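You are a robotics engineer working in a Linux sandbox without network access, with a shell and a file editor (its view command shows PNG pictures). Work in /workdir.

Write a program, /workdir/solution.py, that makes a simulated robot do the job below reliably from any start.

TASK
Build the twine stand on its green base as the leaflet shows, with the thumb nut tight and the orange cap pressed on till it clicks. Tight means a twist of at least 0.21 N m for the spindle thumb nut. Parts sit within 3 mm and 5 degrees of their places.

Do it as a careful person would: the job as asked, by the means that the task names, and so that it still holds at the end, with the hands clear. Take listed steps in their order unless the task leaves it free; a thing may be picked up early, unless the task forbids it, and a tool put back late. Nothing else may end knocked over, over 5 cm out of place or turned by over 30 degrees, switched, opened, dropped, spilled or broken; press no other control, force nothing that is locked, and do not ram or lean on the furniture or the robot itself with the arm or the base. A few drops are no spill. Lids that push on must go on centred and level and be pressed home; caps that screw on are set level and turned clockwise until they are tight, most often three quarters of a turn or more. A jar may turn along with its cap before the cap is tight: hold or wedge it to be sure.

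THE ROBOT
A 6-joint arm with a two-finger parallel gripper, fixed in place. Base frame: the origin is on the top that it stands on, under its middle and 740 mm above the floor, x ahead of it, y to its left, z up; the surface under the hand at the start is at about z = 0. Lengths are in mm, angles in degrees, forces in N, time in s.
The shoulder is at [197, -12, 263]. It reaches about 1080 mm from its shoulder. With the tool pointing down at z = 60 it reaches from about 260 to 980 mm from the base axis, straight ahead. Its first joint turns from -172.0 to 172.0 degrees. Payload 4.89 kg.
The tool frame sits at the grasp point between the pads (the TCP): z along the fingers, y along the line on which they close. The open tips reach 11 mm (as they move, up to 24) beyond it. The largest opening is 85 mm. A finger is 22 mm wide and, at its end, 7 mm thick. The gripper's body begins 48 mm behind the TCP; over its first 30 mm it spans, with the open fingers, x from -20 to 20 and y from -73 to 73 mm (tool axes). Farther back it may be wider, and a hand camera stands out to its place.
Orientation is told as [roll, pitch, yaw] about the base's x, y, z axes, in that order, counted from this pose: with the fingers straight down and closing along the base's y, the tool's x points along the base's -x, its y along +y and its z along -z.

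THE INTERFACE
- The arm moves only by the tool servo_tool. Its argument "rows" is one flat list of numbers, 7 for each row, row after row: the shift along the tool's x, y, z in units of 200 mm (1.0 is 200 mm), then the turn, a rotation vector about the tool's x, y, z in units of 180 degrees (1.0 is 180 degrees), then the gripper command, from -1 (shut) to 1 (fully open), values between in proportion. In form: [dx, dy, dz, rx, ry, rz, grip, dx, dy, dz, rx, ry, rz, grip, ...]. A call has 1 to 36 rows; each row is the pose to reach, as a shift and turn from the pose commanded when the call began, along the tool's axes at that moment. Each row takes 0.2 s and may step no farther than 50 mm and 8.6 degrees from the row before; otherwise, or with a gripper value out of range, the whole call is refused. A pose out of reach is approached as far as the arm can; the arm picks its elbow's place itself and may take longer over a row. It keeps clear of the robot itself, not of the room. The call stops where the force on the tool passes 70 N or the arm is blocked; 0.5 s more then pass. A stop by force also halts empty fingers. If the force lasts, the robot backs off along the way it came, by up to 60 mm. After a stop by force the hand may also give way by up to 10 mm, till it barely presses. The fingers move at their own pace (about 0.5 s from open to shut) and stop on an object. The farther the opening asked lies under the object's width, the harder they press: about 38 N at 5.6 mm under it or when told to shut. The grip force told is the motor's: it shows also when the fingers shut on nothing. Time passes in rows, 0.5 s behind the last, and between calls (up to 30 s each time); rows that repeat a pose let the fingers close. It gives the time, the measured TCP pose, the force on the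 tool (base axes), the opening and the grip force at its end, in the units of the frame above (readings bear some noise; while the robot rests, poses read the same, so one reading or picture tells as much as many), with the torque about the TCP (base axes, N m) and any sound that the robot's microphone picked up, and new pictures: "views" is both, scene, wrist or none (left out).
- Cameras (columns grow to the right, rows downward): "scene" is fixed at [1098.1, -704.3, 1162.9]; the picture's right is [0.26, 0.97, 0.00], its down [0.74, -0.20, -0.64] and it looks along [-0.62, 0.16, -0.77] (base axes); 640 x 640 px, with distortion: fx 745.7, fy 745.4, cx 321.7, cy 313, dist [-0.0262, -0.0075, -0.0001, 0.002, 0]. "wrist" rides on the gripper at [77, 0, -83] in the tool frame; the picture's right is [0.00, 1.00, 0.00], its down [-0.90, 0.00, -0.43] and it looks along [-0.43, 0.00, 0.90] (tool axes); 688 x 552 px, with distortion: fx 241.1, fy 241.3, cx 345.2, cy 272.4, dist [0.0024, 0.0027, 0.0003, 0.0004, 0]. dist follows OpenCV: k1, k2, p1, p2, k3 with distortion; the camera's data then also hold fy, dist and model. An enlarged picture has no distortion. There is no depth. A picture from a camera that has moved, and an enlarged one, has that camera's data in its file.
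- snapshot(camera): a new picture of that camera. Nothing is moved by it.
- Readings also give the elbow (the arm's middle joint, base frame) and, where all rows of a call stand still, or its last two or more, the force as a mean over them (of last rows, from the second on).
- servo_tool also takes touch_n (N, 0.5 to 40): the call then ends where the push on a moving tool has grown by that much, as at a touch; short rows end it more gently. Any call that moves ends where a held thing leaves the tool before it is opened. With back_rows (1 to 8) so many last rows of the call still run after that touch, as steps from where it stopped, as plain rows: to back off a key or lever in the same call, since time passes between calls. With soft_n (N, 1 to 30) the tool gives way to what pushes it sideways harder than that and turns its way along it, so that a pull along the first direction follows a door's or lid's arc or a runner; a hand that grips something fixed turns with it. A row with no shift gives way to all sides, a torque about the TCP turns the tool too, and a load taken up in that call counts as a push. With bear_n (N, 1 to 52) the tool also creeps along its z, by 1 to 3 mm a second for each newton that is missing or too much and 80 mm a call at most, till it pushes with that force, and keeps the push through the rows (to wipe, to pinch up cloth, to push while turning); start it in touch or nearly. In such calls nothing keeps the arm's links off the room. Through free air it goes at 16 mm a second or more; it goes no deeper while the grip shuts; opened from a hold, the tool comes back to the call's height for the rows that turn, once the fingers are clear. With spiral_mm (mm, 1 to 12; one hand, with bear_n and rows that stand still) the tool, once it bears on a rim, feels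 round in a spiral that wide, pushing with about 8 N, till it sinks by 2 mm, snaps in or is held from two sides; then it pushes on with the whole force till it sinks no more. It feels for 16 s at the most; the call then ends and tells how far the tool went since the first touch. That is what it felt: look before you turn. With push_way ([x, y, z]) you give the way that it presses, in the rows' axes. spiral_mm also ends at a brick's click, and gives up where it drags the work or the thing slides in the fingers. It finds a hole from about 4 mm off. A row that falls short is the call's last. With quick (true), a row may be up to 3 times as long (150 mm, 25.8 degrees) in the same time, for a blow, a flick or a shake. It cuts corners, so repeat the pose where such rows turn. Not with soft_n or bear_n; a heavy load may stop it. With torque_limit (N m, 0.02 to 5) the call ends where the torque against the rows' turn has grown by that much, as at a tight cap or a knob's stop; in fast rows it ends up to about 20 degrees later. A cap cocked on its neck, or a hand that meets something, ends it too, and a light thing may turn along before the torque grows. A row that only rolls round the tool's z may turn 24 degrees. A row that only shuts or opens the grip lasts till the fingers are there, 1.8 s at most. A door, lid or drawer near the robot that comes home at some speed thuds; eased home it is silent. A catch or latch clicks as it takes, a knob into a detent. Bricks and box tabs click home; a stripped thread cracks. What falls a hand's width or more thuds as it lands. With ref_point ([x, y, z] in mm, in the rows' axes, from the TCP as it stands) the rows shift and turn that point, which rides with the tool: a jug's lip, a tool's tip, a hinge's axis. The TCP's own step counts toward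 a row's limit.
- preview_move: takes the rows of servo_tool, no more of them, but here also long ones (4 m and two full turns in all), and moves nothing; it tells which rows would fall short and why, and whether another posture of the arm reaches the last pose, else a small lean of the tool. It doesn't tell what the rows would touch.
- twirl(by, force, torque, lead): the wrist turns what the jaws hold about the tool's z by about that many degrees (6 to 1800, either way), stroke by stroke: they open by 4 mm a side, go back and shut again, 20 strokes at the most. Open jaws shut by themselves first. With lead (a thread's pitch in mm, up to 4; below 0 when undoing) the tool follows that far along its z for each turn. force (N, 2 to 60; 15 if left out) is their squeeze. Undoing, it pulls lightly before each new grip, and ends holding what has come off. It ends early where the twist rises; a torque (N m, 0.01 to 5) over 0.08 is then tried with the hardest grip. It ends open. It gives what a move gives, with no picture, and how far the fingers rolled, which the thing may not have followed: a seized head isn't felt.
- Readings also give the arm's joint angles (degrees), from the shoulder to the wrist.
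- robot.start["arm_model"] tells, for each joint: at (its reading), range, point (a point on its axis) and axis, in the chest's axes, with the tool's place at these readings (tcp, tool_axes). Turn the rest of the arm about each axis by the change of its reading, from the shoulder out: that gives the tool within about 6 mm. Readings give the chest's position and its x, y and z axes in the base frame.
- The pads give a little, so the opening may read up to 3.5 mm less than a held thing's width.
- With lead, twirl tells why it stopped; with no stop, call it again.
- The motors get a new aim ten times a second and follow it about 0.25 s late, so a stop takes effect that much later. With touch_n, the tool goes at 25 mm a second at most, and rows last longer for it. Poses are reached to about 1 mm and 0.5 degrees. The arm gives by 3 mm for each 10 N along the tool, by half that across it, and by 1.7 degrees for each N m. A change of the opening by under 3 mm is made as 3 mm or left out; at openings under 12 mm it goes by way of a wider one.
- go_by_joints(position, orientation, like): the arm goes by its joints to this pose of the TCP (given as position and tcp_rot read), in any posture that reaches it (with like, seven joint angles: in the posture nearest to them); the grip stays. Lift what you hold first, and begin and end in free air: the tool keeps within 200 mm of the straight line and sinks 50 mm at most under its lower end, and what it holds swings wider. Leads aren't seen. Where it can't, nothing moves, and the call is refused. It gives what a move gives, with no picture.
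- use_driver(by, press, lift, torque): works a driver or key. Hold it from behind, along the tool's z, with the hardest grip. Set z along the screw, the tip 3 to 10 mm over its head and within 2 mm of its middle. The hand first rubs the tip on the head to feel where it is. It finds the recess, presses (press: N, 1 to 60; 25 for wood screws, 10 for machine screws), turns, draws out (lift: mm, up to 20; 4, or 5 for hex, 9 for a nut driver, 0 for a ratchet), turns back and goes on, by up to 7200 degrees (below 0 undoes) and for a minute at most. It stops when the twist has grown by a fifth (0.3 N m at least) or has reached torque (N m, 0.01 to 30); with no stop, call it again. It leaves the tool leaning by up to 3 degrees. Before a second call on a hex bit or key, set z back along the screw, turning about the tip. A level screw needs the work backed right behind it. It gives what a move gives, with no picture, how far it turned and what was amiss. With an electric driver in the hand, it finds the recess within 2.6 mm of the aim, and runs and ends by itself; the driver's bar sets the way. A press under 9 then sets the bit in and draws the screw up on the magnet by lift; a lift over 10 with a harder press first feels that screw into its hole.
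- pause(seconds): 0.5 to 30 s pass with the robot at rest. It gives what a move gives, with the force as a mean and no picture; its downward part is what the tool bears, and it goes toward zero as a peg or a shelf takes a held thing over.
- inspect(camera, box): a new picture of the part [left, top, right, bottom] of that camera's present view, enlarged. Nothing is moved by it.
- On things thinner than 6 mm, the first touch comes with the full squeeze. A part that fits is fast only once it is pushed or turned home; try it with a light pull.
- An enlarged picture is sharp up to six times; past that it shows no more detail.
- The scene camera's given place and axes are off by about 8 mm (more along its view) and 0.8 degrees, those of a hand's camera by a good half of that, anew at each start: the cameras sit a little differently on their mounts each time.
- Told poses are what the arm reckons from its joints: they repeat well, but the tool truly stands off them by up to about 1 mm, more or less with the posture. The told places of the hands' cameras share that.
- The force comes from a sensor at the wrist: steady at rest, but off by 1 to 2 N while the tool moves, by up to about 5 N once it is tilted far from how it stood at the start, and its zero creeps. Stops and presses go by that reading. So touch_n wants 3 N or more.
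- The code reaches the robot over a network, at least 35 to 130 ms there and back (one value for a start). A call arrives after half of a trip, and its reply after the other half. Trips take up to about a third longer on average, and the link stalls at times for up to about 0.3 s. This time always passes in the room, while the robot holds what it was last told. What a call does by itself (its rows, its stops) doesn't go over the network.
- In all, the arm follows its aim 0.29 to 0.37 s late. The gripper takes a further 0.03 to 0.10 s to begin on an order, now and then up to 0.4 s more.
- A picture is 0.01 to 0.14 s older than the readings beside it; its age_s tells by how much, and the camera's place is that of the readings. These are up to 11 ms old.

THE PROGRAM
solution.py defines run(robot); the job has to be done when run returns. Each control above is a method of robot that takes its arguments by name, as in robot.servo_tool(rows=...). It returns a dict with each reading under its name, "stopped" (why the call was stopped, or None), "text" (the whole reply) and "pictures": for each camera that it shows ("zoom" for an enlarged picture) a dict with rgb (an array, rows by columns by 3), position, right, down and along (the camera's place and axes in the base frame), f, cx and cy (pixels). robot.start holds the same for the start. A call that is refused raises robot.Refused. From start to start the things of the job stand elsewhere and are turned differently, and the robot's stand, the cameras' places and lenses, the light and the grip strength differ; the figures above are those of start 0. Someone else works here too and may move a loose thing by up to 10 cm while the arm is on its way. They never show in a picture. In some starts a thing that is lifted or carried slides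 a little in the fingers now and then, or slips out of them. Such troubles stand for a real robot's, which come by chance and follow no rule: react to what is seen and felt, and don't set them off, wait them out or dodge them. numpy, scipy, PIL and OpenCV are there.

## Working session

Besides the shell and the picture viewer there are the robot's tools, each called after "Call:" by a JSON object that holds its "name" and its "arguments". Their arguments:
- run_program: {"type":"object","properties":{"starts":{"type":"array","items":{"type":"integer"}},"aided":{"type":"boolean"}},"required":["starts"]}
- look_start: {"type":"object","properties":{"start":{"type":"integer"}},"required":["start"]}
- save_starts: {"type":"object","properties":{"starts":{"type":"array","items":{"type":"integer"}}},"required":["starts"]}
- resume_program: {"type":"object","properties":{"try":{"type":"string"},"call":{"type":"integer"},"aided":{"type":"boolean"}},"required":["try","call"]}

Start 0 reads:
clock: 0.0
position: [146.2, -553.4, 388.9]
tcp_rot: [0.0, 0.0, 0.0]
force: [0.0, 0.0, 0.0]
wrist_torque: [0.0, 0.0, 0.0]
width: 85.2
grip_force: 0.0
joint angles: [-95.0, 7.5, 0.0, 90.3, 97.8, 90.0, -95.0]
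elbow: [62.1, -56.0, 684.0]
chest position: [-0.1, -0.0, 263.0]
chest axes: [[1.0, 0.0004, 0.0], [-0.0004, 1.0, 0.0], [0.0, 0.0, 1.0]]
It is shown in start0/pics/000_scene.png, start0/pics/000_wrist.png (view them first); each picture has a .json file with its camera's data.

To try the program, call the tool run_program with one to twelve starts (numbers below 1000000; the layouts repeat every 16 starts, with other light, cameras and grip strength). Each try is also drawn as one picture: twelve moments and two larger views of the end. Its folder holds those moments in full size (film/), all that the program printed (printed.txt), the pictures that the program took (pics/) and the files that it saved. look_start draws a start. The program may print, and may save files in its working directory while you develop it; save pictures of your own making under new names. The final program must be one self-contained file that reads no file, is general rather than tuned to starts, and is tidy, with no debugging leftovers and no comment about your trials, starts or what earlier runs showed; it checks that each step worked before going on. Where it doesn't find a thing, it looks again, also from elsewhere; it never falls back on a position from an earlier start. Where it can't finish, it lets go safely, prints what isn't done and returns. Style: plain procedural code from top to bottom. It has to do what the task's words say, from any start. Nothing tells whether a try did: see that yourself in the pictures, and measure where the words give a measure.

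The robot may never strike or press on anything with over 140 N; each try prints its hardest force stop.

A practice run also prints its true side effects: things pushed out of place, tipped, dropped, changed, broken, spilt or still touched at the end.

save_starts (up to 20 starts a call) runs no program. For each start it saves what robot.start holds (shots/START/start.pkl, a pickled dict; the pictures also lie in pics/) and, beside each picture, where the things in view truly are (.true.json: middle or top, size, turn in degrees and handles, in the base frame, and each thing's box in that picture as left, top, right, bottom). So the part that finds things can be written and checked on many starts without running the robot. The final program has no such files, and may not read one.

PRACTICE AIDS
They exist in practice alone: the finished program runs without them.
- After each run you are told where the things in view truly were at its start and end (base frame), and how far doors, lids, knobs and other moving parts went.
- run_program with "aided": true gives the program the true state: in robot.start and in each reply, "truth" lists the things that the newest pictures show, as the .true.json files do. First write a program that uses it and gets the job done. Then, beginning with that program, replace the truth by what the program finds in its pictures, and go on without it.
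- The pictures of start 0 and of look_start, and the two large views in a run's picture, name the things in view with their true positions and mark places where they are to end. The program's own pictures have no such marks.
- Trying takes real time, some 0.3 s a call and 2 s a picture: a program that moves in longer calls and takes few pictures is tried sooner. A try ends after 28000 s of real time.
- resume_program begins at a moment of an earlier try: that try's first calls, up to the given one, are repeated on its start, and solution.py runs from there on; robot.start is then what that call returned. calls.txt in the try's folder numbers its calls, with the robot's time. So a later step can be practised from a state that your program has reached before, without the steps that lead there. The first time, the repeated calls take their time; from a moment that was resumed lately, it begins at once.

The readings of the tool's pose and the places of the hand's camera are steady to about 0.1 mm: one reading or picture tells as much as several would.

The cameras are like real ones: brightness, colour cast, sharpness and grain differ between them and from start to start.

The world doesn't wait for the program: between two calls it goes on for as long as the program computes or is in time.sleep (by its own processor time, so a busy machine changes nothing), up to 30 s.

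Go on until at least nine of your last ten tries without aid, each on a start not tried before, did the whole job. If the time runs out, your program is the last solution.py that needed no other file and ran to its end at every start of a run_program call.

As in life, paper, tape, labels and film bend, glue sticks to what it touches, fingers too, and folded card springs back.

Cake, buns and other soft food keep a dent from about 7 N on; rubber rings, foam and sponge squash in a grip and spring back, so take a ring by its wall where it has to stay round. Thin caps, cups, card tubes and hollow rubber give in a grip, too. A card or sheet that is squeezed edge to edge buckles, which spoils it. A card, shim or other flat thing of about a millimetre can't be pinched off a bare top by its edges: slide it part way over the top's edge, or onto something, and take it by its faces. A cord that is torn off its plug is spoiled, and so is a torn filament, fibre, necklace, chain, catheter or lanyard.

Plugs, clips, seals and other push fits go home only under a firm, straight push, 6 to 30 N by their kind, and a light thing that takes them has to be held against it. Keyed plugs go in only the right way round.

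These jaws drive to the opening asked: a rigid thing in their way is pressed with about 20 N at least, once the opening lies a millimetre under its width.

```bash
cd /workdir; ls -laR . | head -50; cat start0/pics/*.json; nproc; python3 -V; pip list 2>/dev/null | head -50
```

```text
.:
total 16
drwxr-xr-x  4 agent agent 4096 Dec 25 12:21 .
drwxr-xr-x 22 root  root  4096 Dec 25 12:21 ..
drwxr-xr-x  2 agent agent 4096 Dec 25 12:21 pics
drwxr-xr-x  3 agent agent 4096 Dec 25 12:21 start0

./pics:
total 8
drwxr-xr-x 2 agent agent 4096 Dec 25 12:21 .
drwxr-xr-x 4 agent agent 4096 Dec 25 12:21 ..

./start0:
total 12
drwxr-xr-x 3 agent agent 4096 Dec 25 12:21 .
drwxr-xr-x 4 agent agent 4096 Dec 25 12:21 ..
drwxr-xr-x 2 agent agent 4096 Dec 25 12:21 pics

./start0/pics:
total 1220
drwxr-xr-x 2 agent agent   4096 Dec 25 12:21 .
drwxr-xr-x 3 agent agent   4096 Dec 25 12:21 ..
-rw-r--r-- 1 agent agent    274 Jan  1  1970 000_scene.json
-rw-r--r-- 1 agent agent 657631 Jan  1  1970 000_scene.png
-rw-r--r-- 1 agent agent    267 Jan  1  1970 000_wrist.json
-rw-r--r-- 1 agent agent 570646 Jan  1  1970 000_wrist.png
{"position": [1098.1, -704.3, 1162.9], "right": [0.2556, 0.9668, 0.0], "down": [0.7412, -0.196, -0.642], "along": [-0.6207, 0.1641, -0.7667], "f": 745.7, "cx": 321.7, "cy": 313.0, "fy": 745.4, "dist": [-0.0262, -0.0075, -0.0001, 0.002, 0], "model": "radial", "age_s": 0.125}{"position": [69.6, -553.6, 472.1], "right": [-0.001, 1.0, 0.0006], "down": [0.9029, 0.0007, 0.4299], "along": [0.4299, 0.001, -0.9029], "f": 241.1, "cx": 345.2, "cy": 272.4, "fy": 241.3, "dist": [0.0024, 0.0027, 0.0003, 0.0004, 0], "model": "radial", "age_s": 0.115}2
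Python 3.13.15
```

View /workdir/start0/pics/000_scene.png

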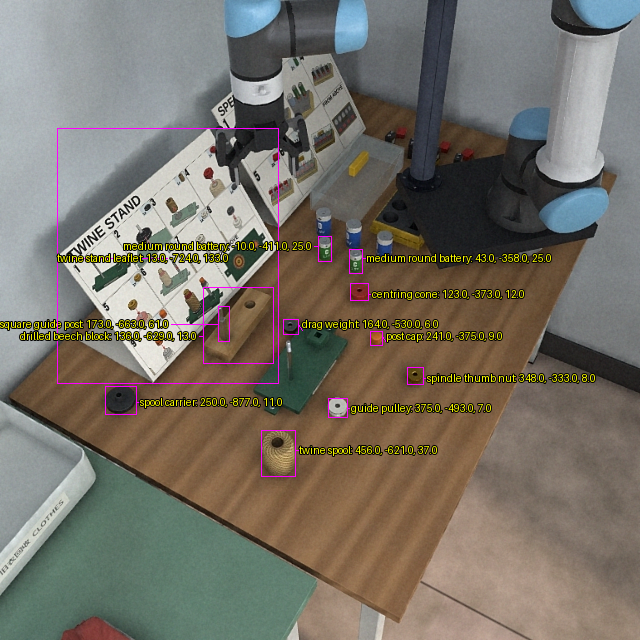

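View /workdir/start0/pics/000_wrist.png

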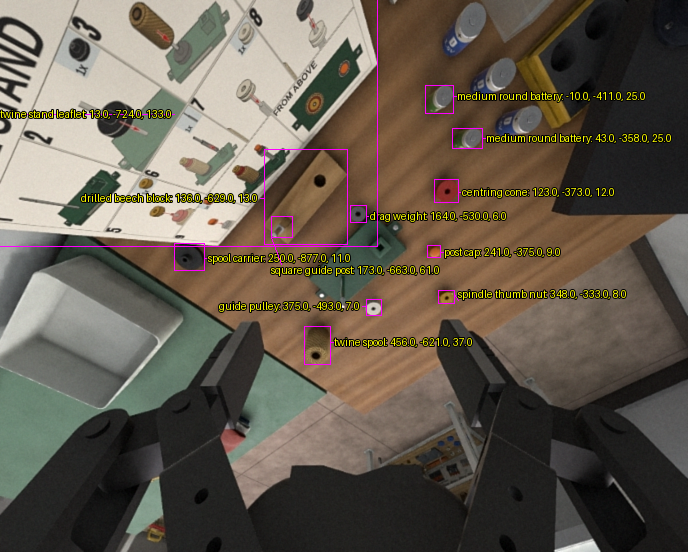

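Call:
{"name": "save_starts", "arguments": {"starts": [0,1,2,3,4,5,6,7,8,9,10,11,12,13,14,15]}}

```text
shots/0: start.pkl, pics/000_scene.true.json, pics/000_wrist.true.json
shots/1: start.pkl, pics/000_scene.true.json, pics/000_wrist.true.json
shots/2: start.pkl, pics/000_scene.true.json, pics/000_wrist.true.json
shots/3: start.pkl, pics/000_scene.true.json, pics/000_wrist.true.json
shots/4: start.pkl, pics/000_scene.true.json, pics/000_wrist.true.json
shots/5: start.pkl, pics/000_scene.true.json, pics/000_wrist.true.json
shots/6: start.pkl, pics/000_scene.true.json, pics/000_wrist.true.json
shots/7: start.pkl, pics/000_scene.true.json, pics/000_wrist.true.json
shots/8: start.pkl, pics/000_scene.true.json, pics/000_wrist.true.json
shots/9: start.pkl, pics/000_scene.true.json, pics/000_wrist.true.json
shots/10: start.pkl, pics/000_scene.true.json, pics/000_wrist.true.json
shots/11: start.pkl, pics/000_scene.true.json, pics/000_wrist.true.json
shots/12: start.pkl, pics/000_scene.true.json, pics/000_wrist.true.json
shots/13: start.pkl, pics/000_scene.true.json, pics/000_wrist.true.json
shots/14: start.pkl, pics/000_scene.true.json, pics/000_wrist.true.json
shots/15: start.pkl, pics/000_scene.true.json, pics/000_wrist.true.json
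```

```bash
cd /workdir; ls -R shots/0; cat shots/0/pics/000_scene.true.json; echo; cat shots/0/pics/000_wrist.true.json; echo; python3 -c "
import pickle
d=pickle.load(open('shots/0/start.pkl','rb'))
for k,v in d.items():
    if k=='pictures':
        for c,p in v.items(): print(c,{a:(b if a!='rgb' else b.shape) for a,b in p.items()})
    else: print(k,':',v)
"; python3 -c "import cv2,scipy,numpy;print(cv2.__version__,scipy.__version__,numpy.__version__)"; python3 -c "import matplotlib"; python3 -c "import sklearn"; python3 -c "import torch"; free -g
```

```text
shots/0:
pics
start.pkl

shots/0/pics:
000_scene.json
000_scene.png
000_scene.true.json
000_wrist.json
000_wrist.png
000_wrist.true.json
{"time_s": 0.0, "things": [{"name": "spool carrier", "centre": [250.0, -877.0, 11.0], "size": [56.0, 56.0, 21.0], "yaw": -90.0, "tilt": 0, "foot_top_z": [0.0, 21.0], "box": [105, 386, 136, 414]}, {"name": "twine spool", "centre": [456.0, -621.0, 37.0], "size": [54.0, 54.0, 74.0], "yaw": 56.0, "tilt": 0, "foot_top_z": [0.0, 74.0], "box": [261, 430, 295, 476]}, {"name": "centring cone", "centre": [123.0, -373.0, 12.0], "size": [38.0, 38.0, 23.0], "yaw": 177.0, "tilt": 0, "foot_top_z": [0.0, 23.0], "box": [350, 283, 368, 300]}, {"name": "square guide post", "centre": [173.0, -663.0, 61.0], "size": [12.0, 12.0, 110.0], "yaw": 137.0, "tilt": 0, "foot_top_z": [6.0, 116.0], "box": [218, 306, 229, 341]}, {"name": "guide pulley", "centre": [375.0, -493.0, 7.0], "size": [34.0, 34.0, 14.0], "yaw": 119.0, "tilt": 0, "foot_top_z": [0.0, 14.0], "box": [328, 398, 347, 417]}, {"name": "drag weight", "centre": [164.0, -530.0, 6.0], "size": [30.0, 30.0, 11.0], "yaw": -128.0, "tilt": 0, "foot_top_z": [0.0, 11.0], "box": [283, 319, 298, 334]}, {"name": "spindle thumb nut", "centre": [348.0, -333.0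, 8.0], "size": [30.0, 30.0, 16.0], "yaw": 30.0, "tilt": 0, "foot_top_z": [0.0, 16.0], "box": [407, 367, 423, 384]}, {"name": "post cap", "centre": [241.0, -375.0, 9.0], "size": [22.0, 22.0, 18.0], "yaw": -166.0, "tilt": 0, "foot_top_z": [0.0, 18.0], "box": [370, 331, 382, 345]}, {"name": "twine stand leaflet", "centre": [13.0, -724.0, 133.0], "size": [420.0, 193.0, 265.0], "yaw": 133.0, "tilt": 0, "foot_top_z": [0.0, 265.0], "box": [57, 128, 278, 383]}, {"name": "drilled beech block", "centre": [136.0, -629.0, 13.0], "size": [170.0, 56.0, 26.0], "yaw": 137.0, "tilt": 0, "foot_top_z": [0.0, 26.0], "box": [203, 287, 273, 363]}, {"name": "medium round battery", "centre": [-10.0, -411.0, 25.0], "size": [26.0, 26.0, 50.0], "yaw": -175.0, "tilt": 0, "foot_top_z": [0.0, 50.0], "box": [318, 236, 331, 261]}, {"name": "medium round battery", "centre": [43.0, -358.0, 25.0], "size": [26.0, 26.0, 50.0], "yaw": 160.0, "tilt": 0, "foot_top_z": [0.0, 50.0], "box": [349, 249, 362, 273]}]}
{"time_s": 0.0, "things": [{"name": "spool carrier", "centre": [250.0, -877.0, 11.0], "size": [56.0, 56.0, 21.0], "yaw": -90.0, "tilt": 0, "foot_top_z": [0.0, 21.0], "box": [174, 243, 204, 270]}, {"name": "twine spool", "centre": [456.0, -621.0, 37.0], "size": [54.0, 54.0, 74.0], "yaw": 56.0, "tilt": 0, "foot_top_z": [0.0, 74.0], "box": [304, 326, 330, 364]}, {"name": "centring cone", "centre": [123.0, -373.0, 12.0], "size": [38.0, 38.0, 23.0], "yaw": 177.0, "tilt": 0, "foot_top_z": [0.0, 23.0], "box": [434, 179, 458, 202]}, {"name": "square guide post", "centre": [173.0, -663.0, 61.0], "size": [12.0, 12.0, 110.0], "yaw": 137.0, "tilt": 0, "foot_top_z": [6.0, 116.0], "box": [271, 216, 292, 237]}, {"name": "guide pulley", "centre": [375.0, -493.0, 7.0], "size": [34.0, 34.0, 14.0], "yaw": 119.0, "tilt":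 0, "foot_top_z": [0.0, 14.0], "box": [366, 299, 381, 315]}, {"name": "drag weight", "centre": [164.0, -530.0, 6.0], "size": [30.0, 30.0, 11.0], "yaw": -128.0, "tilt": 0, "foot_top_z": [0.0, 11.0], "box": [350, 205, 366, 222]}, {"name": "spindle thumb nut", "centre": [348.0, -333.0, 8.0], "size": [30.0, 30.0, 16.0], "yaw": 30.0, "tilt": 0, "foot_top_z": [0.0, 16.0], "box": [438, 290, 454, 303]}, {"name": "post cap", "centre": [241.0, -375.0, 9.0], "size": [22.0, 22.0, 18.0], "yaw": -166.0, "tilt": 0, "foot_top_z": [0.0, 18.0], "box": [427, 245, 440, 257]}, {"name": "twine stand leaflet", "centre": [13.0, -724.0, 133.0], "size": [420.0, 193.0, 265.0], "yaw": 133.0, "tilt": 0, "foot_top_z": [0.0, 265.0], "box": [-20, -18, 377, 246]}, {"name": "drilled beech block", "centre": [136.0, -629.0, 13.0], "size": [170.0, 56.0, 26.0], "yaw": 137.0, "tilt": 0, "foot_top_z": [0.0, 26.0], "box": [264, 149, 347, 244]}, {"name": "medium round battery", "centre": [-10.0, -411.0, 25.0], "size": [26.0, 26.0, 50.0], "yaw": -175.0, "tilt": 0, "foot_top_z": [0.0, 50.0], "box": [425, 85, 453, 113]}, {"name": "medium round battery", "centre": [43.0, -358.0, 25.0], "size": [26.0, 26.0, 50.0], "yaw": 160.0, "tilt": 0, "foot_top_z": [0.0, 50.0], "box": [452, 128, 482, 148]}]}
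stopped : None
text : clock: 0.0
position: [146.2, -553.4, 388.9]
tcp_rot: [0.0, 0.0, 0.0]
force: [0.0, 0.0, 0.0]
wrist_torque: [0.0, 0.0, 0.0]
width: 85.2
grip_force: 0.0
joint angles: [-95.0, 7.5, 0.0, 90.3, 97.8, 90.0, -95.0]
elbow: [62.1, -56.0, 684.0]
chest position: [-0.1, -0.0, 263.0]
chest axes: [[1.0, 0.0004, 0.0], [-0.0004, 1.0, 0.0], [0.0, 0.0, 1.0]]
clock : 0.0
position : [146.2, -553.4, 388.9]
tcp_rot : [0.0, 0.0, 0.0]
force : [0.0, 0.0, 0.0]
wrist_torque : [0.0, 0.0, 0.0]
width : 85.2
grip_force : 0.0
joint angles : [-95.0, 7.5, 0.0, 90.3, 97.8, 90.0, -95.0]
elbow : [62.1, -56.0, 684.0]
chest position : [-0.1, -0.0, 263.0]
chest axes : [[1.0, 0.0004, 0.0], [-0.0004, 1.0, 0.0], [0.0, 0.0, 1.0]]
scene {'position': array([1098.1, -704.3, 1162.9]), 'right': array([0.2556, 0.9668, 0.    ]), 'down': array([ 0.7412, -0.196 , -0.642 ]), 'along': array([-0.6207,  0.1641, -0.7667]), 'f': 745.7, 'cx': 321.7, 'cy': 313.0, 'fy': 745.4, 'dist': array([-0.0262, -0.0075, -0.0001,  0.002 ,  0.    ]), 'model': 'radial', 'age_s': 0.125, 'rgb': (640, 640, 3)}
wrist {'position': array([  69.6, -553.6,  472.1]), 'right': array([-1.e-03,  1.e+00,  6.e-04]), 'down': array([9.029e-01, 7.000e-04, 4.299e-01]), 'along': array([ 0.4299,  0.001 , -0.9029]), 'f': 241.1, 'cx': 345.2, 'cy': 272.4, 'fy': 241.3, 'dist': array([0.0024, 0.0027, 0.0003, 0.0004, 0.    ]), 'model': 'radial', 'age_s': 0.115, 'rgb': (552, 688, 3)}
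arm_model : {'at': [-95.0, 7.52, 0.0, 90.3, 97.83, 90.01, -95.0], 'range': [[-170.0, 170.0], [-95.0, 112.0], [0.0, 0.0], [2.0, 164.0], [-66.0, 273.0], [-170.0, 170.0], [-175.0, 175.0]], 'point': [[60.0, 0.0, 0.0], [197.5, -12.0, 0.0], [197.5, -12.0, 0.0], [62.1, -56.0, 421.4], [28.3, -442.9, 368.1], [154.8, -453.9, 368.1], [146.0, -553.6, 268.1]], 'axis': [[0.0, 0.0, 1.0], [0.9962, -0.0872, 0.0], [0.0, 0.0, 0.0], [0.9962, -0.0872, 0.0], [-0.9962, 0.0872, 0.0], [0.0872, 0.9962, -0.0003], [-0.0002, -0.0003, -1.0]], 'slides': [False, False, False, False, False, False, False], 'tcp': [146.0, -553.6, 126.1], 'tool_axes': [[-1.0, 0.0001, 0.0002], [0.0001, 1.0, -0.0003], [-0.0002, -0.0003, -1.0]]}
4.12.0 1.16.1 2.3.5
               total        used        free      shared  buff/cache   available
Mem:               3           0           3           0           0           3
Swap:              0           0           0Traceback (most recent call last):
  File "<string>", line 1, in <module>
    import matplotlib
ModuleNotFoundError: No module named 'matplotlib'
Traceback (most recent call last):
  File "<string>", line 1, in <module>
    import sklearn
ModuleNotFoundError: No module named 'sklearn'
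Traceback (most recent call last):
  File "<string>", line 1, in <module>
    import torch
ModuleNotFoundError: No module named 'torch'
```

```bash
cd /workdir; python3 -c "
from PIL import Image
import numpy as np
for g in range(4):
    im=Image.new('RGB',(1280,1280))
    for i in range(4):
        im.paste(Image.open(f'shots/{g*4+i}/pics/000_scene.png'),((i%2)*640,(i//2)*640))
    im.save(f'/tmp/sc{g}.png')
"
```

```text
(no output)
```

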